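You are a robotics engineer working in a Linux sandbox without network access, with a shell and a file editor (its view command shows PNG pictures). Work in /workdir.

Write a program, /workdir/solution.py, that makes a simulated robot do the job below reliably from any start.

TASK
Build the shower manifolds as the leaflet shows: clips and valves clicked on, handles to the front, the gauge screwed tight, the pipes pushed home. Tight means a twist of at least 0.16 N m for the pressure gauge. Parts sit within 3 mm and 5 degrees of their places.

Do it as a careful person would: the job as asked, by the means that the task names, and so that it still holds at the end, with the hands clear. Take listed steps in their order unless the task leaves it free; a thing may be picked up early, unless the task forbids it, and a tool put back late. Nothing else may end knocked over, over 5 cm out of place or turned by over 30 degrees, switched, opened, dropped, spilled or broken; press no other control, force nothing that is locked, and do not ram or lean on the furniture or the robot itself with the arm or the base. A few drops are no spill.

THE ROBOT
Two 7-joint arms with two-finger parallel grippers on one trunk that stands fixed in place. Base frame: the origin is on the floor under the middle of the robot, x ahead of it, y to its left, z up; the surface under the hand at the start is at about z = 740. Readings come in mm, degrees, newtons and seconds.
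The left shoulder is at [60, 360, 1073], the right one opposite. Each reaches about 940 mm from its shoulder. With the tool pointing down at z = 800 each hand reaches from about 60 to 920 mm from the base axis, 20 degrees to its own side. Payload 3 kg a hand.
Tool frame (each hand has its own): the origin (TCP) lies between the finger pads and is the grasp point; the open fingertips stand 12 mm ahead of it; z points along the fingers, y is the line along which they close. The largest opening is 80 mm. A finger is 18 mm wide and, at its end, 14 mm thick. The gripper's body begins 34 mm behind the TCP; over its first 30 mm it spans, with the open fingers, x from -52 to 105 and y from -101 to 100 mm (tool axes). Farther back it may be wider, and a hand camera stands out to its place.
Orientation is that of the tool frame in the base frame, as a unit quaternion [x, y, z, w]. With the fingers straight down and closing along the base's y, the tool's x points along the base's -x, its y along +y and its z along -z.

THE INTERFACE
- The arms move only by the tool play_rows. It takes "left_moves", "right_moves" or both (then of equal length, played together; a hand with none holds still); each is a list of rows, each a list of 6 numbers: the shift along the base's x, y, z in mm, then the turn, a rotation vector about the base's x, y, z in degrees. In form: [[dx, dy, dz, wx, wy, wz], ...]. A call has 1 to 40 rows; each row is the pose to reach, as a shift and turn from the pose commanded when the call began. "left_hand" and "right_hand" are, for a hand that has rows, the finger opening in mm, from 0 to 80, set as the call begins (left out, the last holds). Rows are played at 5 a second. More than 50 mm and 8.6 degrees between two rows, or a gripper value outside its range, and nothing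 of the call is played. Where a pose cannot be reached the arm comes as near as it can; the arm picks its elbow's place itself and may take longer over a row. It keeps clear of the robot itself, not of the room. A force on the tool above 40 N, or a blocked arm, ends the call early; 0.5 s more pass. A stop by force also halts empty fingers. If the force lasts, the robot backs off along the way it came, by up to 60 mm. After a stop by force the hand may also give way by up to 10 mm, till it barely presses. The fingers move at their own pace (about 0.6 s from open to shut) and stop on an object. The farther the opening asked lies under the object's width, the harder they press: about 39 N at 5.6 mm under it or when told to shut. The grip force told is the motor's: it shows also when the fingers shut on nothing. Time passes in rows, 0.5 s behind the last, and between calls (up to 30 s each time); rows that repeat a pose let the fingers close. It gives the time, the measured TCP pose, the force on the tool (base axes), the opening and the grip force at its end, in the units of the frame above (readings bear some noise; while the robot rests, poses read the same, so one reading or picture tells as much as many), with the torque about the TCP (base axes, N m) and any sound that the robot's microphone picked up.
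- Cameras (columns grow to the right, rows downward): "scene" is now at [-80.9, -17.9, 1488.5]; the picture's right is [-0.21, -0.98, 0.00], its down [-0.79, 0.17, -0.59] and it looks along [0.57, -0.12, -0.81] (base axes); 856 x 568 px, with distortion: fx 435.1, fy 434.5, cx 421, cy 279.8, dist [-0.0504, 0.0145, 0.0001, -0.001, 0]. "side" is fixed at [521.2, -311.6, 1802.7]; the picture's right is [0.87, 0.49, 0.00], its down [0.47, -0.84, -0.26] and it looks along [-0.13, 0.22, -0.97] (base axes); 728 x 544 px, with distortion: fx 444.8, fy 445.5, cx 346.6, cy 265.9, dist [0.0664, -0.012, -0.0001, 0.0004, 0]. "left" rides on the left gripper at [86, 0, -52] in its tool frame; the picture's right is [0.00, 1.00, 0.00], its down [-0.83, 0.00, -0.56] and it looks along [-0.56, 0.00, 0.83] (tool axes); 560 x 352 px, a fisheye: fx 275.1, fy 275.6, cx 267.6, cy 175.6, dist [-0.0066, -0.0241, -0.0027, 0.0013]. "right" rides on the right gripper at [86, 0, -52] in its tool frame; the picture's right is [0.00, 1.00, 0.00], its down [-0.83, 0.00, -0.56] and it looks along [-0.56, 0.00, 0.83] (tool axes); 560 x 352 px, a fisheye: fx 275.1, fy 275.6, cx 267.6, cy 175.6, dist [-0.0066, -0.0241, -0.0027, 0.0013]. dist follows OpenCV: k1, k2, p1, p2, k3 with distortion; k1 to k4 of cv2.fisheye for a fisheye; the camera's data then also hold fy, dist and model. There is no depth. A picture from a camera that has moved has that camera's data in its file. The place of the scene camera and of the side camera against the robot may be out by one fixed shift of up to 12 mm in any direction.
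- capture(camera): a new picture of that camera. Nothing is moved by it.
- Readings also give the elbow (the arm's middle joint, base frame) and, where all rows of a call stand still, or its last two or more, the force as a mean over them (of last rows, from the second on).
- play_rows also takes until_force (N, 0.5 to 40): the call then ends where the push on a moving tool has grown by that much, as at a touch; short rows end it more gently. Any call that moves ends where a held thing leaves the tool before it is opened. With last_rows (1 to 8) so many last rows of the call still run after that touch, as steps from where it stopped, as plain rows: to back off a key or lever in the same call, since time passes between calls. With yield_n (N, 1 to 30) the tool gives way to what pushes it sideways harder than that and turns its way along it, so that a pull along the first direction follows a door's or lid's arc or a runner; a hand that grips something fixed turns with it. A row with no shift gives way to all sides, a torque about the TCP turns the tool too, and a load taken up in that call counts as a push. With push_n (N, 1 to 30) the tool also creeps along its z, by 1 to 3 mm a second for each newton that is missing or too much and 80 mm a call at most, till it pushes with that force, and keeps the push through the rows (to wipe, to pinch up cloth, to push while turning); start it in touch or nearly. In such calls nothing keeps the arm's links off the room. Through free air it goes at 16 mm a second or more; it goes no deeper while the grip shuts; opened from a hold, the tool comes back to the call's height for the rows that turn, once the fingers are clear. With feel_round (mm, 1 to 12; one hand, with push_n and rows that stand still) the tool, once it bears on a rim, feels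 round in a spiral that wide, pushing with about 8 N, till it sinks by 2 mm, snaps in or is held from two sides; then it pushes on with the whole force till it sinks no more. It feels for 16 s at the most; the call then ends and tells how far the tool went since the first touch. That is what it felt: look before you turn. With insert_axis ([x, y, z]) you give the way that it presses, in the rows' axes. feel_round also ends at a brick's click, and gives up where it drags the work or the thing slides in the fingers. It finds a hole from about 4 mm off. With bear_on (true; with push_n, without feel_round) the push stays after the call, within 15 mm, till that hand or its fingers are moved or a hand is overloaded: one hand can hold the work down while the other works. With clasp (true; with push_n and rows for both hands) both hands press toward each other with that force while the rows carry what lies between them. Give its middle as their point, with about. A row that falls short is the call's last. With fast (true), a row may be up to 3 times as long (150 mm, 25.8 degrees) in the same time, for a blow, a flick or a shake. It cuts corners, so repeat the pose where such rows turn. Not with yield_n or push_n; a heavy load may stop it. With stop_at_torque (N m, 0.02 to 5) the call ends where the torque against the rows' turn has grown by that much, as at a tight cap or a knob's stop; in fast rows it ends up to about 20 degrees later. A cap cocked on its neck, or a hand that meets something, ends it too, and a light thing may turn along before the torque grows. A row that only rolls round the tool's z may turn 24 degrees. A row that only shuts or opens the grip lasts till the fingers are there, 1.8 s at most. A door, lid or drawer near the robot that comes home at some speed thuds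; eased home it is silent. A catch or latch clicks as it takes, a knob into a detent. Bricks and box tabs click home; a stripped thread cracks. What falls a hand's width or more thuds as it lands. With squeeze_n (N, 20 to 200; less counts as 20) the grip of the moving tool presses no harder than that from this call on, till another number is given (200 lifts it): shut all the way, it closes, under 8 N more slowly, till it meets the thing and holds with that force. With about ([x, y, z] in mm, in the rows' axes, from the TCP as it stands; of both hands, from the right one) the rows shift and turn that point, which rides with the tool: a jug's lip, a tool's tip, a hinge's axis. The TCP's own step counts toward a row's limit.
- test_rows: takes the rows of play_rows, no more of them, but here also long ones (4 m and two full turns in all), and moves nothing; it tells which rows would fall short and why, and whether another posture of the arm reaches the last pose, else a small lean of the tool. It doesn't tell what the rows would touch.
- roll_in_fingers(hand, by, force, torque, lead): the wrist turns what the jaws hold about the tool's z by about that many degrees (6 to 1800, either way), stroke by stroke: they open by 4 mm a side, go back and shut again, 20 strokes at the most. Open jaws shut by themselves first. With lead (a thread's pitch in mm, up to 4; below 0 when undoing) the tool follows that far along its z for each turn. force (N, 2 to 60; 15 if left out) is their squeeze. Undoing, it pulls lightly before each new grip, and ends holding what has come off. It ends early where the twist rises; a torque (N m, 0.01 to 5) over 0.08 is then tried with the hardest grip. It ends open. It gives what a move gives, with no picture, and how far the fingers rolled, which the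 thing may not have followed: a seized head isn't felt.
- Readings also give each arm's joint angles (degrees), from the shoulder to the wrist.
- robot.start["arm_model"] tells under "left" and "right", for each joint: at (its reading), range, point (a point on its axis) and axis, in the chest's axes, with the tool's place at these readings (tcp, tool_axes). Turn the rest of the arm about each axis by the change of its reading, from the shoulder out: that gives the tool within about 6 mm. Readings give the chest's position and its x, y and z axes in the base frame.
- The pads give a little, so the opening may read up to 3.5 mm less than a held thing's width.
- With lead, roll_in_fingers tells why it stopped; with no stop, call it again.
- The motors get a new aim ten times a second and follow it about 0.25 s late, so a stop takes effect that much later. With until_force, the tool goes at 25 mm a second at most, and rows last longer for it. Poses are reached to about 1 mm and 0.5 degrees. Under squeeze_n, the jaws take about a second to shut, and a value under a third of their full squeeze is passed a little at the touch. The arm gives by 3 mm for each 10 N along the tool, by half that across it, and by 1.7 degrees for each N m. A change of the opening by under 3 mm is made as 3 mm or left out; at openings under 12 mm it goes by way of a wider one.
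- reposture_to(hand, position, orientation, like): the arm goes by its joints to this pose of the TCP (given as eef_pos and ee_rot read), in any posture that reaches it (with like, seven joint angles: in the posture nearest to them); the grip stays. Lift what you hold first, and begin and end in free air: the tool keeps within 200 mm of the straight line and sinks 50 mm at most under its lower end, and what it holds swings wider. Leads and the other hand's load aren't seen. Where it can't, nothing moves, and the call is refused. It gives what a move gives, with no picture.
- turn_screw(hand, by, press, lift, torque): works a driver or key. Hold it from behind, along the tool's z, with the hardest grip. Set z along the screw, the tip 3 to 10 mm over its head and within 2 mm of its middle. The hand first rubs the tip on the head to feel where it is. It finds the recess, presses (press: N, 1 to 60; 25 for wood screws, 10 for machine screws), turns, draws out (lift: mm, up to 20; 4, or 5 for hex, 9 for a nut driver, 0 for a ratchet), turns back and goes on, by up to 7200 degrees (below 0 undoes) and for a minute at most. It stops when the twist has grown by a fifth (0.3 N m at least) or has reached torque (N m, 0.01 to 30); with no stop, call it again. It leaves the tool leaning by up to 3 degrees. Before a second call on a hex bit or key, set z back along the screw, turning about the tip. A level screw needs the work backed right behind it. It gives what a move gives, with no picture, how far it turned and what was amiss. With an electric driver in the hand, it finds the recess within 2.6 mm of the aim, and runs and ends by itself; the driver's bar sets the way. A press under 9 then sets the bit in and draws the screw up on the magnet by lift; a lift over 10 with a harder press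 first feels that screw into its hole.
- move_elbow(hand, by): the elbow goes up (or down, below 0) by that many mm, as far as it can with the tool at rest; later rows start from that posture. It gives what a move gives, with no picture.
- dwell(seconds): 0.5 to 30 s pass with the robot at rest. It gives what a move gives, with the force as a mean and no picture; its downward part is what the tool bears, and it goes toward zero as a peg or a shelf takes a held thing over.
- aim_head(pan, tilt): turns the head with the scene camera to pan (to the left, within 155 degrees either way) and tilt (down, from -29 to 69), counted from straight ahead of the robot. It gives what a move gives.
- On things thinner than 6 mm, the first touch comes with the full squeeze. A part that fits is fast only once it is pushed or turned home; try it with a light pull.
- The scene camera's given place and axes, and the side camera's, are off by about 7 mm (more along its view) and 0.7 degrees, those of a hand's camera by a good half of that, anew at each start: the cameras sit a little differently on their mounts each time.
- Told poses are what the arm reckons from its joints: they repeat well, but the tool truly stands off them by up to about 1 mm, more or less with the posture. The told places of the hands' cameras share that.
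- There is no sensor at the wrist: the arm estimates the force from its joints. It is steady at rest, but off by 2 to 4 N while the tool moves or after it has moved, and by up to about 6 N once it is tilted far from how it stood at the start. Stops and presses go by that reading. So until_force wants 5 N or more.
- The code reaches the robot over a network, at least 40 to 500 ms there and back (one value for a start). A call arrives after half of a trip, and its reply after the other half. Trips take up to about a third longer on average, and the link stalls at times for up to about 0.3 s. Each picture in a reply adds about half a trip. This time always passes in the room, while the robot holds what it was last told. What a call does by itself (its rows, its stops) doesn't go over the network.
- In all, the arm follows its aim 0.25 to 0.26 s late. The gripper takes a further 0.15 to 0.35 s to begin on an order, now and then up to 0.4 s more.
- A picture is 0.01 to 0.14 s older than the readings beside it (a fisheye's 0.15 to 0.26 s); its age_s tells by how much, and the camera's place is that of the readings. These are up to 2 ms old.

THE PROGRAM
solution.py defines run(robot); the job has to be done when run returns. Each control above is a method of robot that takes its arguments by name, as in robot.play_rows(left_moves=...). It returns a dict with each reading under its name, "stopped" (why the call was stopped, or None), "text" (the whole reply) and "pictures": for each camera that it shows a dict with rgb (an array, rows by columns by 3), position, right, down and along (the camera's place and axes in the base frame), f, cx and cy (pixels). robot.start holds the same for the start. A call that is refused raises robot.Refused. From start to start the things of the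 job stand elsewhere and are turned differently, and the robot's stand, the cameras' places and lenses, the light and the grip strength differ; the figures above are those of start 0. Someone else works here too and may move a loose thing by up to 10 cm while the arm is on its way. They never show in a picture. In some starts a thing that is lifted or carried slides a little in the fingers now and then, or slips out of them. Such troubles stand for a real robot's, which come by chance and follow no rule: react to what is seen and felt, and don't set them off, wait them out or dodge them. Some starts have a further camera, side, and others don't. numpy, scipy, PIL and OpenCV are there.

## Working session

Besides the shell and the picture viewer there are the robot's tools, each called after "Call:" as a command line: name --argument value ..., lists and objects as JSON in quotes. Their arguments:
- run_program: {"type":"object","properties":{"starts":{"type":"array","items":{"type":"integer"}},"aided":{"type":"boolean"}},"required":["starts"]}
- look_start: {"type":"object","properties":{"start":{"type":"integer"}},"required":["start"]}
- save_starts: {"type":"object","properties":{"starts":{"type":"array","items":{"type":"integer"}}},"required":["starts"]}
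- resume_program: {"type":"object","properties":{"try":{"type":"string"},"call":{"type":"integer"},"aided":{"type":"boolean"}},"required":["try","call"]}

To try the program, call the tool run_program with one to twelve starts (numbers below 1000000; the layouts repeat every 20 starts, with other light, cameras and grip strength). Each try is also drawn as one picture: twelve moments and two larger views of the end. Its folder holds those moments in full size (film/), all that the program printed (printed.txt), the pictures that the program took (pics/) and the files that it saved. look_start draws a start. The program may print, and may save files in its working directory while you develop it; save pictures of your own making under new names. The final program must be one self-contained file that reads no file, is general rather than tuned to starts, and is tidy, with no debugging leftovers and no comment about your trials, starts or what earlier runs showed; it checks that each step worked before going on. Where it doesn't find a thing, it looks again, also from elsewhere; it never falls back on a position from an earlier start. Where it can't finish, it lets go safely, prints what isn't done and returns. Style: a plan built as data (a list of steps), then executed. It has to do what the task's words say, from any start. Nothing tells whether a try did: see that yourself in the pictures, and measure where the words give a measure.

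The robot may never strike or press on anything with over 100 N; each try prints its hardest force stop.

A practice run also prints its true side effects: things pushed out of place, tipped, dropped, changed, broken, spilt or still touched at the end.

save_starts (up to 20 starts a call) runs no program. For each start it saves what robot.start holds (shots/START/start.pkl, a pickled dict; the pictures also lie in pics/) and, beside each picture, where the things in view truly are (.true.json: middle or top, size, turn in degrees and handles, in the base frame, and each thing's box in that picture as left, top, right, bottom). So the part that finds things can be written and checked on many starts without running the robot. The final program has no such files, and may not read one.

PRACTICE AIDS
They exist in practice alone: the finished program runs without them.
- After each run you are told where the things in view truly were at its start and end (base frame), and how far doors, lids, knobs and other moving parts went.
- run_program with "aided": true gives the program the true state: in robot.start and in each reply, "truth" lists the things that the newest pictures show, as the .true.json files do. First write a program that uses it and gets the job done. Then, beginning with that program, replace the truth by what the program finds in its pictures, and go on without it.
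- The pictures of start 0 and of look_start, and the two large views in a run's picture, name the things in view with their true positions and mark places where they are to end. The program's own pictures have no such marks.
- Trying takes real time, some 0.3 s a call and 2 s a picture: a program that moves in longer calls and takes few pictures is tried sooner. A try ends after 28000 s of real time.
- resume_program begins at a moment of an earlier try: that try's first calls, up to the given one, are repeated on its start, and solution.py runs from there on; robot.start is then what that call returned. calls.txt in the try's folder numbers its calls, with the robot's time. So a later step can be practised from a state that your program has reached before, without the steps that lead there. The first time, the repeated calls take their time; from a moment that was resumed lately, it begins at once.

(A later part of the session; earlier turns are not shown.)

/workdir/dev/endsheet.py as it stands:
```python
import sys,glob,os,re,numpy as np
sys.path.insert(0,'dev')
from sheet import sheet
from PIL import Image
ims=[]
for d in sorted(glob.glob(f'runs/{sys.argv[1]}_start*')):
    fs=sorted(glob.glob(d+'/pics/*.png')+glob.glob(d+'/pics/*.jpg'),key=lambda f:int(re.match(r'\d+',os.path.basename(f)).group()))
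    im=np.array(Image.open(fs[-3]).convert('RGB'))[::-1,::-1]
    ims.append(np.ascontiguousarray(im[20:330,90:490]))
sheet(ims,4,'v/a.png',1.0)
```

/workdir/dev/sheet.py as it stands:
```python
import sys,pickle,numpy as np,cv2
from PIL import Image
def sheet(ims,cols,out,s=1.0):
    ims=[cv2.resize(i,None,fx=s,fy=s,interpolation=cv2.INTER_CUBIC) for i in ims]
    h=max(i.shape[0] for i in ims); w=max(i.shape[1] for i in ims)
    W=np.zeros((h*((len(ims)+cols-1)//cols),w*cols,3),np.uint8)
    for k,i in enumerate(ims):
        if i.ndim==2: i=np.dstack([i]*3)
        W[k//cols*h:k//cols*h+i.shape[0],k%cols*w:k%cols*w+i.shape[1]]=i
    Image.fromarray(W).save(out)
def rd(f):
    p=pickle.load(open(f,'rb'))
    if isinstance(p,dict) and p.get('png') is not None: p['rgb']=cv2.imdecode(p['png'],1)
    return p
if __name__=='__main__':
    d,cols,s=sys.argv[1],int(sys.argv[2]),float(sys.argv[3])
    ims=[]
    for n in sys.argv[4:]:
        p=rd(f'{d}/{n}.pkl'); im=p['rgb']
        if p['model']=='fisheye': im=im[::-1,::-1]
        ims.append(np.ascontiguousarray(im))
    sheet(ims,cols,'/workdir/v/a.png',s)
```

Call:
run_program --starts '[710,711,712,713,714,715,716,717,718,719]'

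```text
start 710: the program ran to its end; ended at 721 s after 351 calls; force stops 0; side effects: none; picture: runs/048_start710/film.png
truly, at the start (base frame, mm): hot manifold middle [544.0, 229.0, 785.0], turned 1.0 degrees; red pipe tail middle [646.0, -423.0, 797.0], turned -93.0 degrees; red pipe tail middle [643.0, -498.0, 797.0], turned -93.0 degrees; cold manifold middle [546.0, 148.0, 785.0], turned 1.0 degrees; blue pipe tail middle [571.0, -420.0, 797.0], turned -93.0 degrees; blue pipe tail middle [568.0, -495.0, 797.0], turned -93.0 degrees; blue pipe tail middle [564.0, -570.0, 797.0], turned -93.0 degrees; red push-fit valve middle [489.0, -416.0, 784.0], turned -93.0 degrees; red push-fit valve middle [485.0, -491.0, 784.0], turned -93.0 degrees; blue push-fit valve middle [409.0, -412.0, 784.0], turned -93.0 degrees; blue push-fit valve middle [405.0, -487.0, 784.0], turned -93.0 degrees; blue push-fit valve middle [402.0, -562.0, 784.0], turned -93.0 degrees; saddle clip middle [433.0, 69.0, 767.0], turned -89.0 degrees; saddle clip middle [513.0, 71.0, 767.0], turned -89.0 degrees; saddle clip middle [593.0, 72.0, 767.0], turned -89.0 degrees; saddle clip middle [673.0, 74.0, 767.0], turned -89.0 degrees
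truly, at the end (base frame, mm): hot manifold middle [605.0, -140.0, 784.0], turned -90.0 degrees; red pipe tail middle [606.0, -160.0, 876.0], turned -91.0 degrees; red pipe tail middle [606.0, -106.0, 876.0], turned -91.0 degrees; cold manifold middle [495.0, -140.0, 784.0], turned -90.0 degrees; blue pipe tail middle [496.0, -161.0, 876.0], turned -92.0 degrees; blue pipe tail middle [496.0, -216.0, 876.0], turned -92.0 degrees; blue pipe tail middle [497.0, -106.0, 876.0], turned -92.0 degrees; red push-fit valve middle [598.0, -106.0, 821.0], turned -89.0 degrees; red push-fit valve middle [598.0, -161.0, 821.0], turned -89.0 degrees; blue push-fit valve middle [488.0, -216.0, 821.0], turned -90.0 degrees; blue push-fit valve middle [488.0, -106.0, 821.0], turned -90.0 degrees; blue push-fit valve middle [488.0, -161.0, 821.0], turned -90.0 degrees; saddle clip middle [495.0, -68.0, 777.0], turned -90.0 degrees; saddle clip middle [495.0, -252.0, 777.0], turned -90.0 degrees; saddle clip middle [605.0, -68.0, 777.0], turned -90.0 degrees; saddle clip middle [605.0, -252.0, 777.0], turned -90.0 degrees

start 711: the program ran to its end; ended at 761 s after 368 calls; force stops 0; side effects: none; picture: runs/048_start711/film.png
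truly, at the start (base frame, mm): hot manifold middle [523.0, 336.0, 785.0], turned -1.0 degrees; red pipe tail middle [606.0, -330.0, 797.0], turned -91.0 degrees; red pipe tail middle [605.0, -405.0, 797.0], turned -91.0 degrees; cold manifold middle [522.0, 255.0, 785.0], turned -1.0 degrees; blue pipe tail middle [531.0, -329.0, 797.0], turned -91.0 degrees; blue pipe tail middle [530.0, -404.0, 797.0], turned -91.0 degrees; blue pipe tail middle [529.0, -479.0, 797.0], turned -91.0 degrees; red push-fit valve middle [448.0, -328.0, 784.0], turned -91.0 degrees; red push-fit valve middle [447.0, -403.0, 784.0], turned -91.0 degrees; blue push-fit valve middle [368.0, -328.0, 784.0], turned -91.0 degrees; blue push-fit valve middle [367.0, -403.0, 784.0], turned -91.0 degrees; blue push-fit valve middle [366.0, -478.0, 784.0], turned -91.0 degrees; saddle clip middle [407.0, 179.0, 767.0], turned -91.0 degrees; saddle clip middle [487.0, 178.0, 767.0], turned -91.0 degrees; saddle clip middle [563.0, 166.0, 760.0], turned 48.0 degrees; saddle clip middle [647.0, 176.0, 767.0], turned -91.0 degrees
truly, at the end (base frame, mm): hot manifold middle [555.0, -40.0, 784.0], turned -90.0 degrees; red pipe tail middle [556.0, -6.0, 876.0], turned -90.0 degrees; red pipe tail middle [556.0, -61.0, 876.0], turned -91.0 degrees; cold manifold middle [445.0, -40.0, 784.0], turned -90.0 degrees; blue pipe tail middle [445.0, -7.0, 876.0], turned -90.0 degrees; blue pipe tail middle [446.0, -61.0, 876.0], turned -90.0 degrees; blue pipe tail middle [446.0, -116.0, 876.0], turned -89.0 degrees; red push-fit valve middle [548.0, -6.0, 821.0], turned -90.0 degrees; red push-fit valve middle [548.0, -61.0, 821.0], turned -90.0 degrees; blue push-fit valve middle [438.0, -116.0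, 821.0], turned -89.0 degrees; blue push-fit valve middle [438.0, -61.0, 821.0], turned -89.0 degrees; blue push-fit valve middle [437.0, -6.0, 821.0], turned -90.0 degrees; saddle clip middle [445.0, 32.0, 777.0], turned -90.0 degrees; saddle clip middle [555.0, 32.0, 777.0], turned -90.0 degrees; saddle clip middle [445.0, -152.0, 777.0], turned 90.0 degrees; saddle clip middle [555.0, -152.0, 777.0], turned 90.0 degrees

start 712: the program ran to its end; ended at 665 s after 359 calls; force stops 0; side effects: none; picture: runs/048_start712/film.png
truly, at the start (base frame, mm): hot manifold middle [526.0, 334.0, 785.0], turned 0.0 degrees; red pipe tail middle [595.0, -339.0, 797.0], turned -88.0 degrees; red pipe tail middle [598.0, -414.0, 797.0], turned -88.0 degrees; cold manifold middle [526.0, 253.0, 785.0], turned 0.0 degrees; blue pipe tail middle [520.0, -342.0, 797.0], turned -88.0 degrees; blue pipe tail middle [523.0, -417.0, 797.0], turned -88.0 degrees; blue pipe tail middle [526.0, -492.0, 797.0], turned -88.0 degrees; red push-fit valve middle [438.0, -345.0, 784.0], turned -88.0 degrees; red push-fit valve middle [440.0, -420.0, 784.0], turned -88.0 degrees; blue push-fit valve middle [358.0, -348.0, 784.0], turned -88.0 degrees; blue push-fit valve middle [360.0, -423.0, 784.0], turned -88.0 degrees; blue push-fit valve middle [363.0, -498.0, 784.0], turned -88.0 degrees; saddle clip middle [412.0, 176.0, 767.0], turned -90.0 degrees; saddle clip middle [492.0, 176.0, 767.0], turned -90.0 degrees; saddle clip middle [572.0, 176.0, 767.0], turned -90.0 degrees; saddle clip middle [652.0, 177.0, 767.0], turned -90.0 degrees
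truly, at the end (base frame, mm): hot manifold middle [555.0, -40.0, 784.0], turned -90.0 degrees; red pipe tail middle [555.0, -7.0, 876.0], turned -88.0 degrees; red pipe tail middle [556.0, -61.0, 876.0], turned -89.0 degrees; cold manifold middle [446.0, -40.0, 784.0], turned -90.0 degrees; blue pipe tail middle [445.0, -61.0, 876.0], turned -88.0 degrees; blue pipe tail middle [446.0, -117.0, 876.0], turned -87.0 degrees; blue pipe tail middle [446.0, -7.0, 876.0], turned -89.0 degrees; red push-fit valve middle [547.0, -61.0, 821.0], turned -91.0 degrees; red push-fit valve middle [547.0, -6.0, 821.0], turned -90.0 degrees; blue push-fit valve middle [438.0, -116.0, 821.0], turned -90.0 degrees; blue push-fit valve middle [438.0, -61.0, 821.0], turned -89.0 degrees; blue push-fit valve middle [438.0, -6.0, 821.0], turned -91.0 degrees; saddle clip middle [445.0, 32.0, 777.0], turned -90.0 degrees; saddle clip middle [555.0, 32.0, 777.0], turned -90.0 degrees; saddle clip middle [445.0, -152.0, 777.0], turned -90.0 degrees; saddle clip middle [555.0, -152.0, 777.0], turned -90.0 degrees
hot right clip: the clip is not where it was

start 713: the program ran to its end; ended at 701 s after 401 calls; force stops 0; side effects: none; picture: runs/048_start713/film.png
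truly, at the start (base frame, mm): hot manifold middle [471.0, 382.0, 785.0], turned -1.0 degrees; red pipe tail middle [584.0, -279.0, 797.0], turned -91.0 degrees; red pipe tail middle [582.0, -354.0, 797.0], turned -91.0 degrees; cold manifold middle [469.0, 301.0, 785.0], turned -1.0 degrees; blue pipe tail middle [509.0, -278.0, 797.0], turned -91.0 degrees; blue pipe tail middle [507.0, -353.0, 797.0], turned -91.0 degrees; blue pipe tail middle [506.0, -428.0, 797.0], turned -91.0 degrees; red push-fit valve middle [426.0, -277.0, 784.0], turned -91.0 degrees; red push-fit valve middle [404.0, -369.0, 763.0], turned -143.0 degrees; blue push-fit valve middle [346.0, -275.0, 784.0], turned -91.0 degrees; blue push-fit valve middle [345.0, -350.0, 784.0], turned -91.0 degrees; blue push-fit valve middle [343.0, -425.0, 784.0], turned -91.0 degrees; saddle clip middle [353.0, 227.0, 767.0], turned -91.0 degrees; saddle clip middle [433.0, 225.0, 767.0], turned -91.0 degrees; saddle clip middle [513.0, 223.0, 767.0], turned -91.0 degrees; saddle clip middle [593.0, 221.0, 767.0], turned -91.0 degrees
truly, at the end (base frame, mm): hot manifold middle [555.0, 10.0, 784.0], turned -90.0 degrees; red pipe tail middle [555.0, 44.0, 876.0], turned -90.0 degrees; red pipe tail middle [555.0, -11.0, 876.0], turned -90.0 degrees; cold manifold middle [445.0, 10.0, 784.0], turned -90.0 degrees; blue pipe tail middle [446.0, -11.0, 876.0], turned -90.0 degrees; blue pipe tail middle [445.0, -66.0, 876.0], turned -89.0 degrees; blue pipe tail middle [446.0, 44.0, 876.0], turned -91.0 degrees; red push-fit valve middle [547.0, 44.0, 821.0], turned -91.0 degrees; red push-fit valve middle [547.0, -11.0, 821.0], turned -90.0 degrees; blue push-fit valve middle [438.0, -11.0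, 821.0], turned -90.0 degrees; blue push-fit valve middle [438.0, -66.0, 821.0], turned -90.0 degrees; blue push-fit valve middle [438.0, 44.0, 821.0], turned -90.0 degrees; saddle clip middle [555.0, -102.0, 777.0], turned -90.0 degrees; saddle clip middle [555.0, 82.0, 777.0], turned -90.0 degrees; saddle clip middle [445.0, 82.0, 777.0], turned -90.0 degrees; saddle clip middle [445.0, -102.0, 777.0], turned -90.0 degrees

start 714: the program ran to its end; ended at 805 s after 386 calls; force stops 1, the hardest at 40 N; side effects: none; picture: runs/048_start714/film.png
truly, at the start (base frame, mm): hot manifold middle [477.0, 224.0, 785.0], turned -1.0 degrees; red pipe tail middle [594.0, -404.0, 797.0], turned -89.0 degrees; red pipe tail middle [595.0, -479.0, 797.0], turned -89.0 degrees; cold manifold middle [475.0, 143.0, 785.0], turned -1.0 degrees; blue pipe tail middle [519.0, -405.0, 797.0], turned -89.0 degrees; blue pipe tail middle [520.0, -480.0, 797.0], turned -89.0 degrees; blue pipe tail middle [522.0, -555.0, 797.0], turned -89.0 degrees; red push-fit valve middle [437.0, -407.0, 784.0], turned -89.0 degrees; red push-fit valve middle [438.0, -482.0, 784.0], turned -89.0 degrees; blue push-fit valve middle [357.0, -408.0, 784.0], turned -89.0 degrees; blue push-fit valve middle [358.0, -483.0, 784.0], turned -89.0 degrees; blue push-fit valve middle [362.0, -547.0, 784.0], turned 17.0 degrees; saddle clip middle [359.0, 69.0, 767.0], turned -91.0 degrees; saddle clip middle [439.0, 67.0, 767.0], turned -91.0 degrees; saddle clip middle [519.0, 65.0, 767.0], turned -91.0 degrees; saddle clip middle [618.0, 73.0, 760.0], turned 111.0 degrees
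truly, at the end (base frame, mm): hot manifold middle [555.0, -140.0, 784.0], turned -90.0 degrees; red pipe tail middle [554.0, -161.0, 876.0], turned -89.0 degrees; red pipe tail middle [555.0, -106.0, 876.0], turned -89.0 degrees; cold manifold middle [445.0, -140.0, 784.0], turned -90.0 degrees; blue pipe tail middle [446.0, -106.0, 876.0], turned -89.0 degrees; blue pipe tail middle [446.0, -161.0, 876.0], turned -90.0 degrees; blue pipe tail middle [446.0, -216.0, 876.0], turned -89.0 degrees; red push-fit valve middle [547.0, -106.0, 821.0], turned -90.0 degrees; red push-fit valve middle [547.0, -162.0, 821.0], turned -90.0 degrees; blue push-fit valve middle [438.0, -216.0, 821.0], turned -90.0 degrees; blue push-fit valve middle [438.0, -161.0, 821.0], turned -90.0 degrees; blue push-fit valve middle [438.0, -106.0, 821.0], turned -89.0 degrees; saddle clip middle [445.0, -68.0, 777.0], turned -90.0 degrees; saddle clip middle [445.0, -252.0, 777.0], turned -90.0 degrees; saddle clip middle [555.0, -68.0, 777.0], turned -90.0 degrees; saddle clip middle [555.0, -252.0, 777.0], turned 90.0 degrees

start 715: the program ran to its end; ended at 703 s after 409 calls; force stops 0; side effects: none; picture: runs/048_start715/film.png
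truly, at the start (base frame, mm): hot manifold middle [531.0, 328.0, 785.0], turned -2.0 degrees; red pipe tail middle [649.0, -305.0, 797.0], turned -88.0 degrees; red pipe tail middle [652.0, -380.0, 797.0], turned -88.0 degrees; cold manifold middle [528.0, 247.0, 785.0], turned -2.0 degrees; blue pipe tail middle [574.0, -308.0, 797.0], turned -88.0 degrees; blue pipe tail middle [577.0, -383.0, 797.0], turned -88.0 degrees; blue pipe tail middle [579.0, -458.0, 797.0], turned -88.0 degrees; red push-fit valve middle [491.0, -311.0, 784.0], turned -88.0 degrees; red push-fit valve middle [494.0, -386.0, 784.0], turned -88.0 degrees; blue push-fit valve middle [411.0, -314.0, 784.0], turned -88.0 degrees; blue push-fit valve middle [424.0, -415.0, 764.0], turned 107.0 degrees; blue push-fit valve middle [417.0, -464.0, 784.0], turned -88.0 degrees; saddle clip middle [428.0, 166.0, 760.0], turned 18.0 degrees; saddle clip middle [490.0, 172.0, 767.0], turned -92.0 degrees; saddle clip middle [570.0, 168.0, 767.0], turned -92.0 degrees; saddle clip middle [635.0, 165.0, 760.0], turned 69.0 degrees
truly, at the end (base frame, mm): hot manifold middle [605.0, -40.0, 784.0], turned -90.0 degrees; red pipe tail middle [606.0, -61.0, 876.0], turned -87.0 degrees; red pipe tail middle [606.0, -6.0, 876.0], turned -89.0 degrees; cold manifold middle [495.0, -39.0, 784.0], turned -90.0 degrees; blue pipe tail middle [496.0, -116.0, 876.0], turned -87.0 degrees; blue pipe tail middle [496.0, -6.0, 876.0], turned -87.0 degrees; blue pipe tail middle [496.0, -60.0, 876.0], turned -88.0 degrees; red push-fit valve middle [597.0, -6.0, 821.0], turned -91.0 degrees; red push-fit valve middle [598.0, -61.0, 821.0], turned -89.0 degrees; blue push-fit valve middle [488.0, -5.0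, 821.0], turned -90.0 degrees; blue push-fit valve middle [487.0, -115.0, 821.0], turned -89.0 degrees; blue push-fit valve middle [488.0, -60.0, 821.0], turned -89.0 degrees; saddle clip middle [605.0, 32.0, 777.0], turned 91.0 degrees; saddle clip middle [495.0, -152.0, 777.0], turned -90.0 degrees; saddle clip middle [495.0, 32.0, 777.0], turned -90.0 degrees; saddle clip middle [605.0, -152.0, 777.0], turned 91.0 degrees
blue valve 1: the blue valve slipped out of the fingers

start 716: the program ran to its end; ended at 651 s after 381 calls; force stops 0; side effects: none; picture: runs/048_start716/film.png
truly, at the start (base frame, mm): hot manifold middle [476.0, 334.0, 785.0], turned -1.0 degrees; red pipe tail middle [598.0, -334.0, 797.0], turned -90.0 degrees; red pipe tail middle [599.0, -409.0, 797.0], turned -90.0 degrees; cold manifold middle [475.0, 253.0, 785.0], turned -1.0 degrees; blue pipe tail middle [523.0, -334.0, 797.0], turned -90.0 degrees; blue pipe tail middle [524.0, -409.0, 797.0], turned -90.0 degrees; blue pipe tail middle [525.0, -484.0, 797.0], turned -90.0 degrees; red push-fit valve middle [441.0, -335.0, 784.0], turned -90.0 degrees; red push-fit valve middle [441.0, -410.0, 784.0], turned -90.0 degrees; blue push-fit valve middle [361.0, -336.0, 784.0], turned -90.0 degrees; blue push-fit valve middle [361.0, -411.0, 784.0], turned -90.0 degrees; blue push-fit valve middle [362.0, -486.0, 784.0], turned -90.0 degrees; saddle clip middle [360.0, 179.0, 767.0], turned -91.0 degrees; saddle clip middle [440.0, 177.0, 767.0], turned -91.0 degrees; saddle clip middle [503.0, 170.0, 760.0], turned 54.0 degrees; saddle clip middle [600.0, 174.0, 767.0], turned -91.0 degrees
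truly, at the end (base frame, mm): hot manifold middle [555.0, -40.0, 784.0], turned -90.0 degrees; red pipe tail middle [556.0, -6.0, 876.0], turned -91.0 degrees; red pipe tail middle [556.0, -61.0, 876.0], turned -89.0 degrees; cold manifold middle [445.0, -39.0, 784.0], turned -90.0 degrees; blue pipe tail middle [446.0, -115.0, 876.0], turned -88.0 degrees; blue pipe tail middle [445.0, -60.0, 876.0], turned -90.0 degrees; blue pipe tail middle [445.0, -5.0, 876.0], turned -89.0 degrees; red push-fit valve middle [548.0, -6.0, 821.0], turned -93.0 degrees; red push-fit valve middle [548.0, -61.0, 821.0], turned -89.0 degrees; blue push-fit valve middle [438.0, -115.0, 821.0], turned -89.0 degrees; blue push-fit valve middle [438.0, -60.0, 821.0], turned -90.0 degrees; blue push-fit valve middle [438.0, -5.0, 821.0], turned -91.0 degrees; saddle clip middle [555.0, 32.0, 777.0], turned -90.0 degrees; saddle clip middle [445.0, -152.0, 777.0], turned -89.0 degrees; saddle clip middle [555.0, -152.0, 777.0], turned 90.0 degrees; saddle clip middle [445.0, 32.0, 777.0], turned -90.0 degrees

start 717: the program ran to its end; ended at 767 s after 393 calls; force stops 0; side effects: none; picture: runs/048_start717/film.png
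truly, at the start (base frame, mm): hot manifold middle [484.0, 283.0, 785.0], turned -2.0 degrees; red pipe tail middle [607.0, -367.0, 797.0], turned -91.0 degrees; red pipe tail middle [606.0, -442.0, 797.0], turned -91.0 degrees; cold manifold middle [481.0, 202.0, 785.0], turned -2.0 degrees; blue pipe tail middle [532.0, -366.0, 797.0], turned -91.0 degrees; blue pipe tail middle [531.0, -441.0, 797.0], turned -91.0 degrees; blue pipe tail middle [531.0, -516.0, 797.0], turned -91.0 degrees; red push-fit valve middle [450.0, -365.0, 784.0], turned -91.0 degrees; red push-fit valve middle [449.0, -440.0, 784.0], turned -91.0 degrees; blue push-fit valve middle [370.0, -364.0, 784.0], turned -91.0 degrees; blue push-fit valve middle [369.0, -473.0, 763.0], turned -118.0 degrees; blue push-fit valve middle [368.0, -514.0, 784.0], turned -91.0 degrees; saddle clip middle [365.0, 128.0, 767.0], turned -92.0 degrees; saddle clip middle [445.0, 126.0, 767.0], turned -92.0 degrees; saddle clip middle [543.0, 141.0, 760.0], turned 125.0 degrees; saddle clip middle [605.0, 121.0, 767.0], turned -92.0 degrees
truly, at the end (base frame, mm): hot manifold middle [555.0, -90.0, 784.0], turned -90.0 degrees; red pipe tail middle [555.0, -111.0, 876.0], turned -90.0 degrees; red pipe tail middle [555.0, -56.0, 876.0], turned -90.0 degrees; cold manifold middle [445.0, -90.0, 784.0], turned -90.0 degrees; blue pipe tail middle [446.0, -57.0, 876.0], turned -91.0 degrees; blue pipe tail middle [445.0, -166.0, 876.0], turned -89.0 degrees; blue pipe tail middle [446.0, -111.0, 876.0], turned -90.0 degrees; red push-fit valve middle [547.0, -56.0, 821.0], turned -90.0 degrees; red push-fit valve middle [547.0, -112.0, 821.0], turned -89.0 degrees; blue push-fit valve middle [438.0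, -111.0, 821.0], turned -90.0 degrees; blue push-fit valve middle [437.0, -166.0, 821.0], turned -89.0 degrees; blue push-fit valve middle [438.0, -56.0, 821.0], turned -91.0 degrees; saddle clip middle [445.0, -18.0, 777.0], turned -90.0 degrees; saddle clip middle [555.0, -18.0, 777.0], turned -90.0 degrees; saddle clip middle [555.0, -202.0, 777.0], turned 90.0 degrees; saddle clip middle [445.0, -202.0, 777.0], turned -91.0 degrees

start 718: the program ran to its end; ended at 690 s after 398 calls; force stops 0; side effects: none; picture: runs/048_start718/film.png
truly, at the start (base frame, mm): hot manifold middle [430.0, 336.0, 785.0], turned 0.0 degrees; red pipe tail middle [533.0, -323.0, 797.0], turned -89.0 degrees; red pipe tail middle [534.0, -398.0, 797.0], turned -89.0 degrees; cold manifold middle [430.0, 255.0, 785.0], turned 0.0 degrees; blue pipe tail middle [458.0, -324.0, 797.0], turned -89.0 degrees; blue pipe tail middle [459.0, -399.0, 797.0], turned -89.0 degrees; blue pipe tail middle [459.0, -474.0, 797.0], turned -89.0 degrees; red push-fit valve middle [360.0, -340.0, 763.0], turned 98.0 degrees; red push-fit valve middle [376.0, -400.0, 784.0], turned -89.0 degrees; blue push-fit valve middle [295.0, -326.0, 784.0], turned -89.0 degrees; blue push-fit valve middle [296.0, -401.0, 784.0], turned -89.0 degrees; blue push-fit valve middle [297.0, -476.0, 784.0], turned -89.0 degrees; saddle clip middle [316.0, 178.0, 767.0], turned -90.0 degrees; saddle clip middle [396.0, 178.0, 767.0], turned -90.0 degrees; saddle clip middle [476.0, 179.0, 767.0], turned -90.0 degrees; saddle clip middle [556.0, 179.0, 767.0], turned -90.0 degrees
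truly, at the end (base frame, mm): hot manifold middle [505.0, -40.0, 784.0], turned -90.0 degrees; red pipe tail middle [506.0, -5.0, 876.0], turned -89.0 degrees; red pipe tail middle [505.0, -61.0, 876.0], turned -88.0 degrees; cold manifold middle [395.0, -40.0, 784.0], turned -90.0 degrees; blue pipe tail middle [396.0, -7.0, 876.0], turned -89.0 degrees; blue pipe tail middle [396.0, -62.0, 876.0], turned -90.0 degrees; blue pipe tail middle [396.0, -116.0, 876.0], turned -90.0 degrees; red push-fit valve middle [497.0, -61.0, 821.0], turned -89.0 degrees; red push-fit valve middle [497.0, -6.0, 821.0], turned -89.0 degrees; blue push-fit valve middle [388.0, -6.0, 821.0], turned -90.0 degrees; blue push-fit valve middle [388.0, -116.0, 821.0], turned -90.0 degrees; blue push-fit valve middle [388.0, -61.0, 821.0], turned -90.0 degrees; saddle clip middle [505.0, -152.0, 777.0], turned -90.0 degrees; saddle clip middle [505.0, 32.0, 777.0], turned -90.0 degrees; saddle clip middle [395.0, 32.0, 777.0], turned -91.0 degrees; saddle clip middle [395.0, -152.0, 777.0], turned -91.0 degrees
blue valve 3: the blue valve slipped out of the fingers

start 719: the program ran to its end; ended at 821 s after 404 calls; force stops 2, the hardest at 40 N; side effects: none; picture: runs/048_start719/film.png
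truly, at the start (base frame, mm): hot manifold middle [532.0, 375.0, 785.0], turned 0.0 degrees; red pipe tail middle [638.0, -255.0, 797.0], turned -89.0 degrees; red pipe tail middle [640.0, -330.0, 797.0], turned -89.0 degrees; cold manifold middle [532.0, 294.0, 785.0], turned 0.0 degrees; blue pipe tail middle [563.0, -257.0, 797.0], turned -89.0 degrees; blue pipe tail middle [565.0, -332.0, 797.0], turned -89.0 degrees; blue pipe tail middle [567.0, -407.0, 797.0], turned -89.0 degrees; red push-fit valve middle [471.0, -236.0, 763.0], turned 14.0 degrees; red push-fit valve middle [482.0, -334.0, 784.0], turned -89.0 degrees; blue push-fit valve middle [400.0, -261.0, 784.0], turned -89.0 degrees; blue push-fit valve middle [402.0, -336.0, 784.0], turned -89.0 degrees; blue push-fit valve middle [404.0, -411.0, 784.0], turned -89.0 degrees; saddle clip middle [418.0, 217.0, 767.0], turned -90.0 degrees; saddle clip middle [498.0, 217.0, 767.0], turned -90.0 degrees; saddle clip middle [578.0, 217.0, 767.0], turned -90.0 degrees; saddle clip middle [658.0, 217.0, 767.0], turned -90.0 degrees
truly, at the end (base frame, mm): hot manifold middle [605.0, 10.0, 784.0], turned -90.0 degrees; red pipe tail middle [605.0, -11.0, 876.0], turned -89.0 degrees; red pipe tail middle [605.0, 44.0, 876.0], turned -92.0 degrees; cold manifold middle [495.0, 11.0, 784.0], turned -90.0 degrees; blue pipe tail middle [496.0, 45.0, 876.0], turned -88.0 degrees; blue pipe tail middle [496.0, -10.0, 876.0], turned -89.0 degrees; blue pipe tail middle [495.0, -65.0, 876.0], turned -89.0 degrees; red push-fit valve middle [598.0, -11.0, 821.0], turned -90.0 degrees; red push-fit valve middle [598.0, 44.0, 821.0], turned -91.0 degrees; blue push-fit valve middle [488.0, 45.0, 821.0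], turned -90.0 degrees; blue push-fit valve middle [487.0, -65.0, 821.0], turned -90.0 degrees; blue push-fit valve middle [488.0, -10.0, 821.0], turned -90.0 degrees; saddle clip middle [495.0, 82.0, 777.0], turned -90.0 degrees; saddle clip middle [605.0, 82.0, 777.0], turned -90.0 degrees; saddle clip middle [495.0, -102.0, 777.0], turned -89.0 degrees; saddle clip middle [605.0, -102.0, 777.0], turned -90.0 degrees
```

```bash
cd /workdir && python3 dev/endsheet.py 048; for d in runs/048_start*; do echo $d $(grep -B1 -A1 roll_in $d/calls.txt | awk '{printf "%s(%s) ",$2,substr($4,1,4)}'); done; grep -iE "not done|not sure|not come tight|not clear" runs/04[78]_start*/printed.txt; md5sum solution.py runs/048_start719/solution.py runs/047_start700/solution.py; grep -nE "open\(|pickle|truth|#DEV" solution.py
```

```text
runs/048_start710 301.0(play) 368.0(roll) 418.7(roll) 433.3(roll) 434.8(play)
runs/048_start711 309.1(play) 379.0(roll) 431.1(roll) 445.8(roll) 447.3(play)
runs/048_start712 275.5(play) 343.6(roll) 393.9(roll) 407.9(roll) 408.9(play)
runs/048_start713 218.7(play) 286.8(roll) 337.7(roll) 351.5(roll) 352.5(play)
runs/048_start714 318.6(play) 386.8(roll) 438.2(roll) 452.7(roll) 454.1(play)
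runs/048_start715 269.6(play) 337.1(roll) 389.2(roll) 403.5(roll) 404.6(play)
runs/048_start716 225.7(play) 293.4(roll) 343.6(roll) 357.3(roll) 358.3(play)
runs/048_start717 281.9(play) 349.0(roll) 398.0(roll) 411.9(roll) 413.1(play)
runs/048_start718 239.6(play) 310.9(roll) 363.4(roll) 378.1(roll) 379.3(play)
runs/048_start719 320.9(play) 387.1(roll) 437.6(roll) 451.1(roll) 452.5(play)
9875d8ceace778b6753276875cfd6cfb  solution.py
9875d8ceace778b6753276875cfd6cfb  runs/048_start719/solution.py
9875d8ceace778b6753276875cfd6cfb  runs/047_start700/solution.py
```

View /workdir/v/a.png

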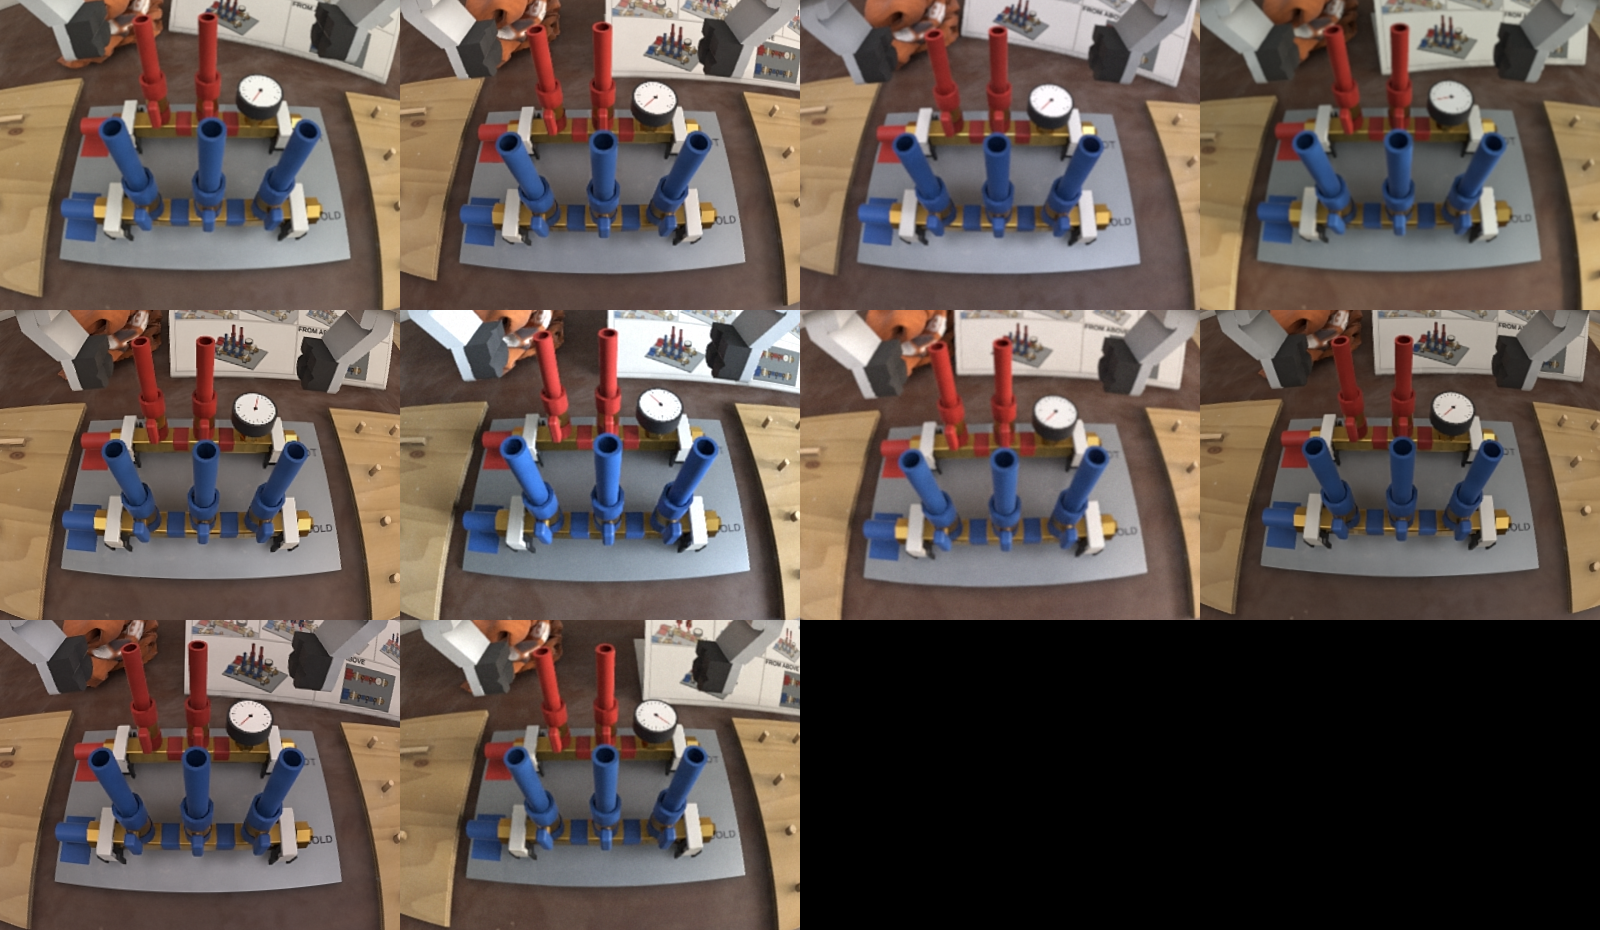

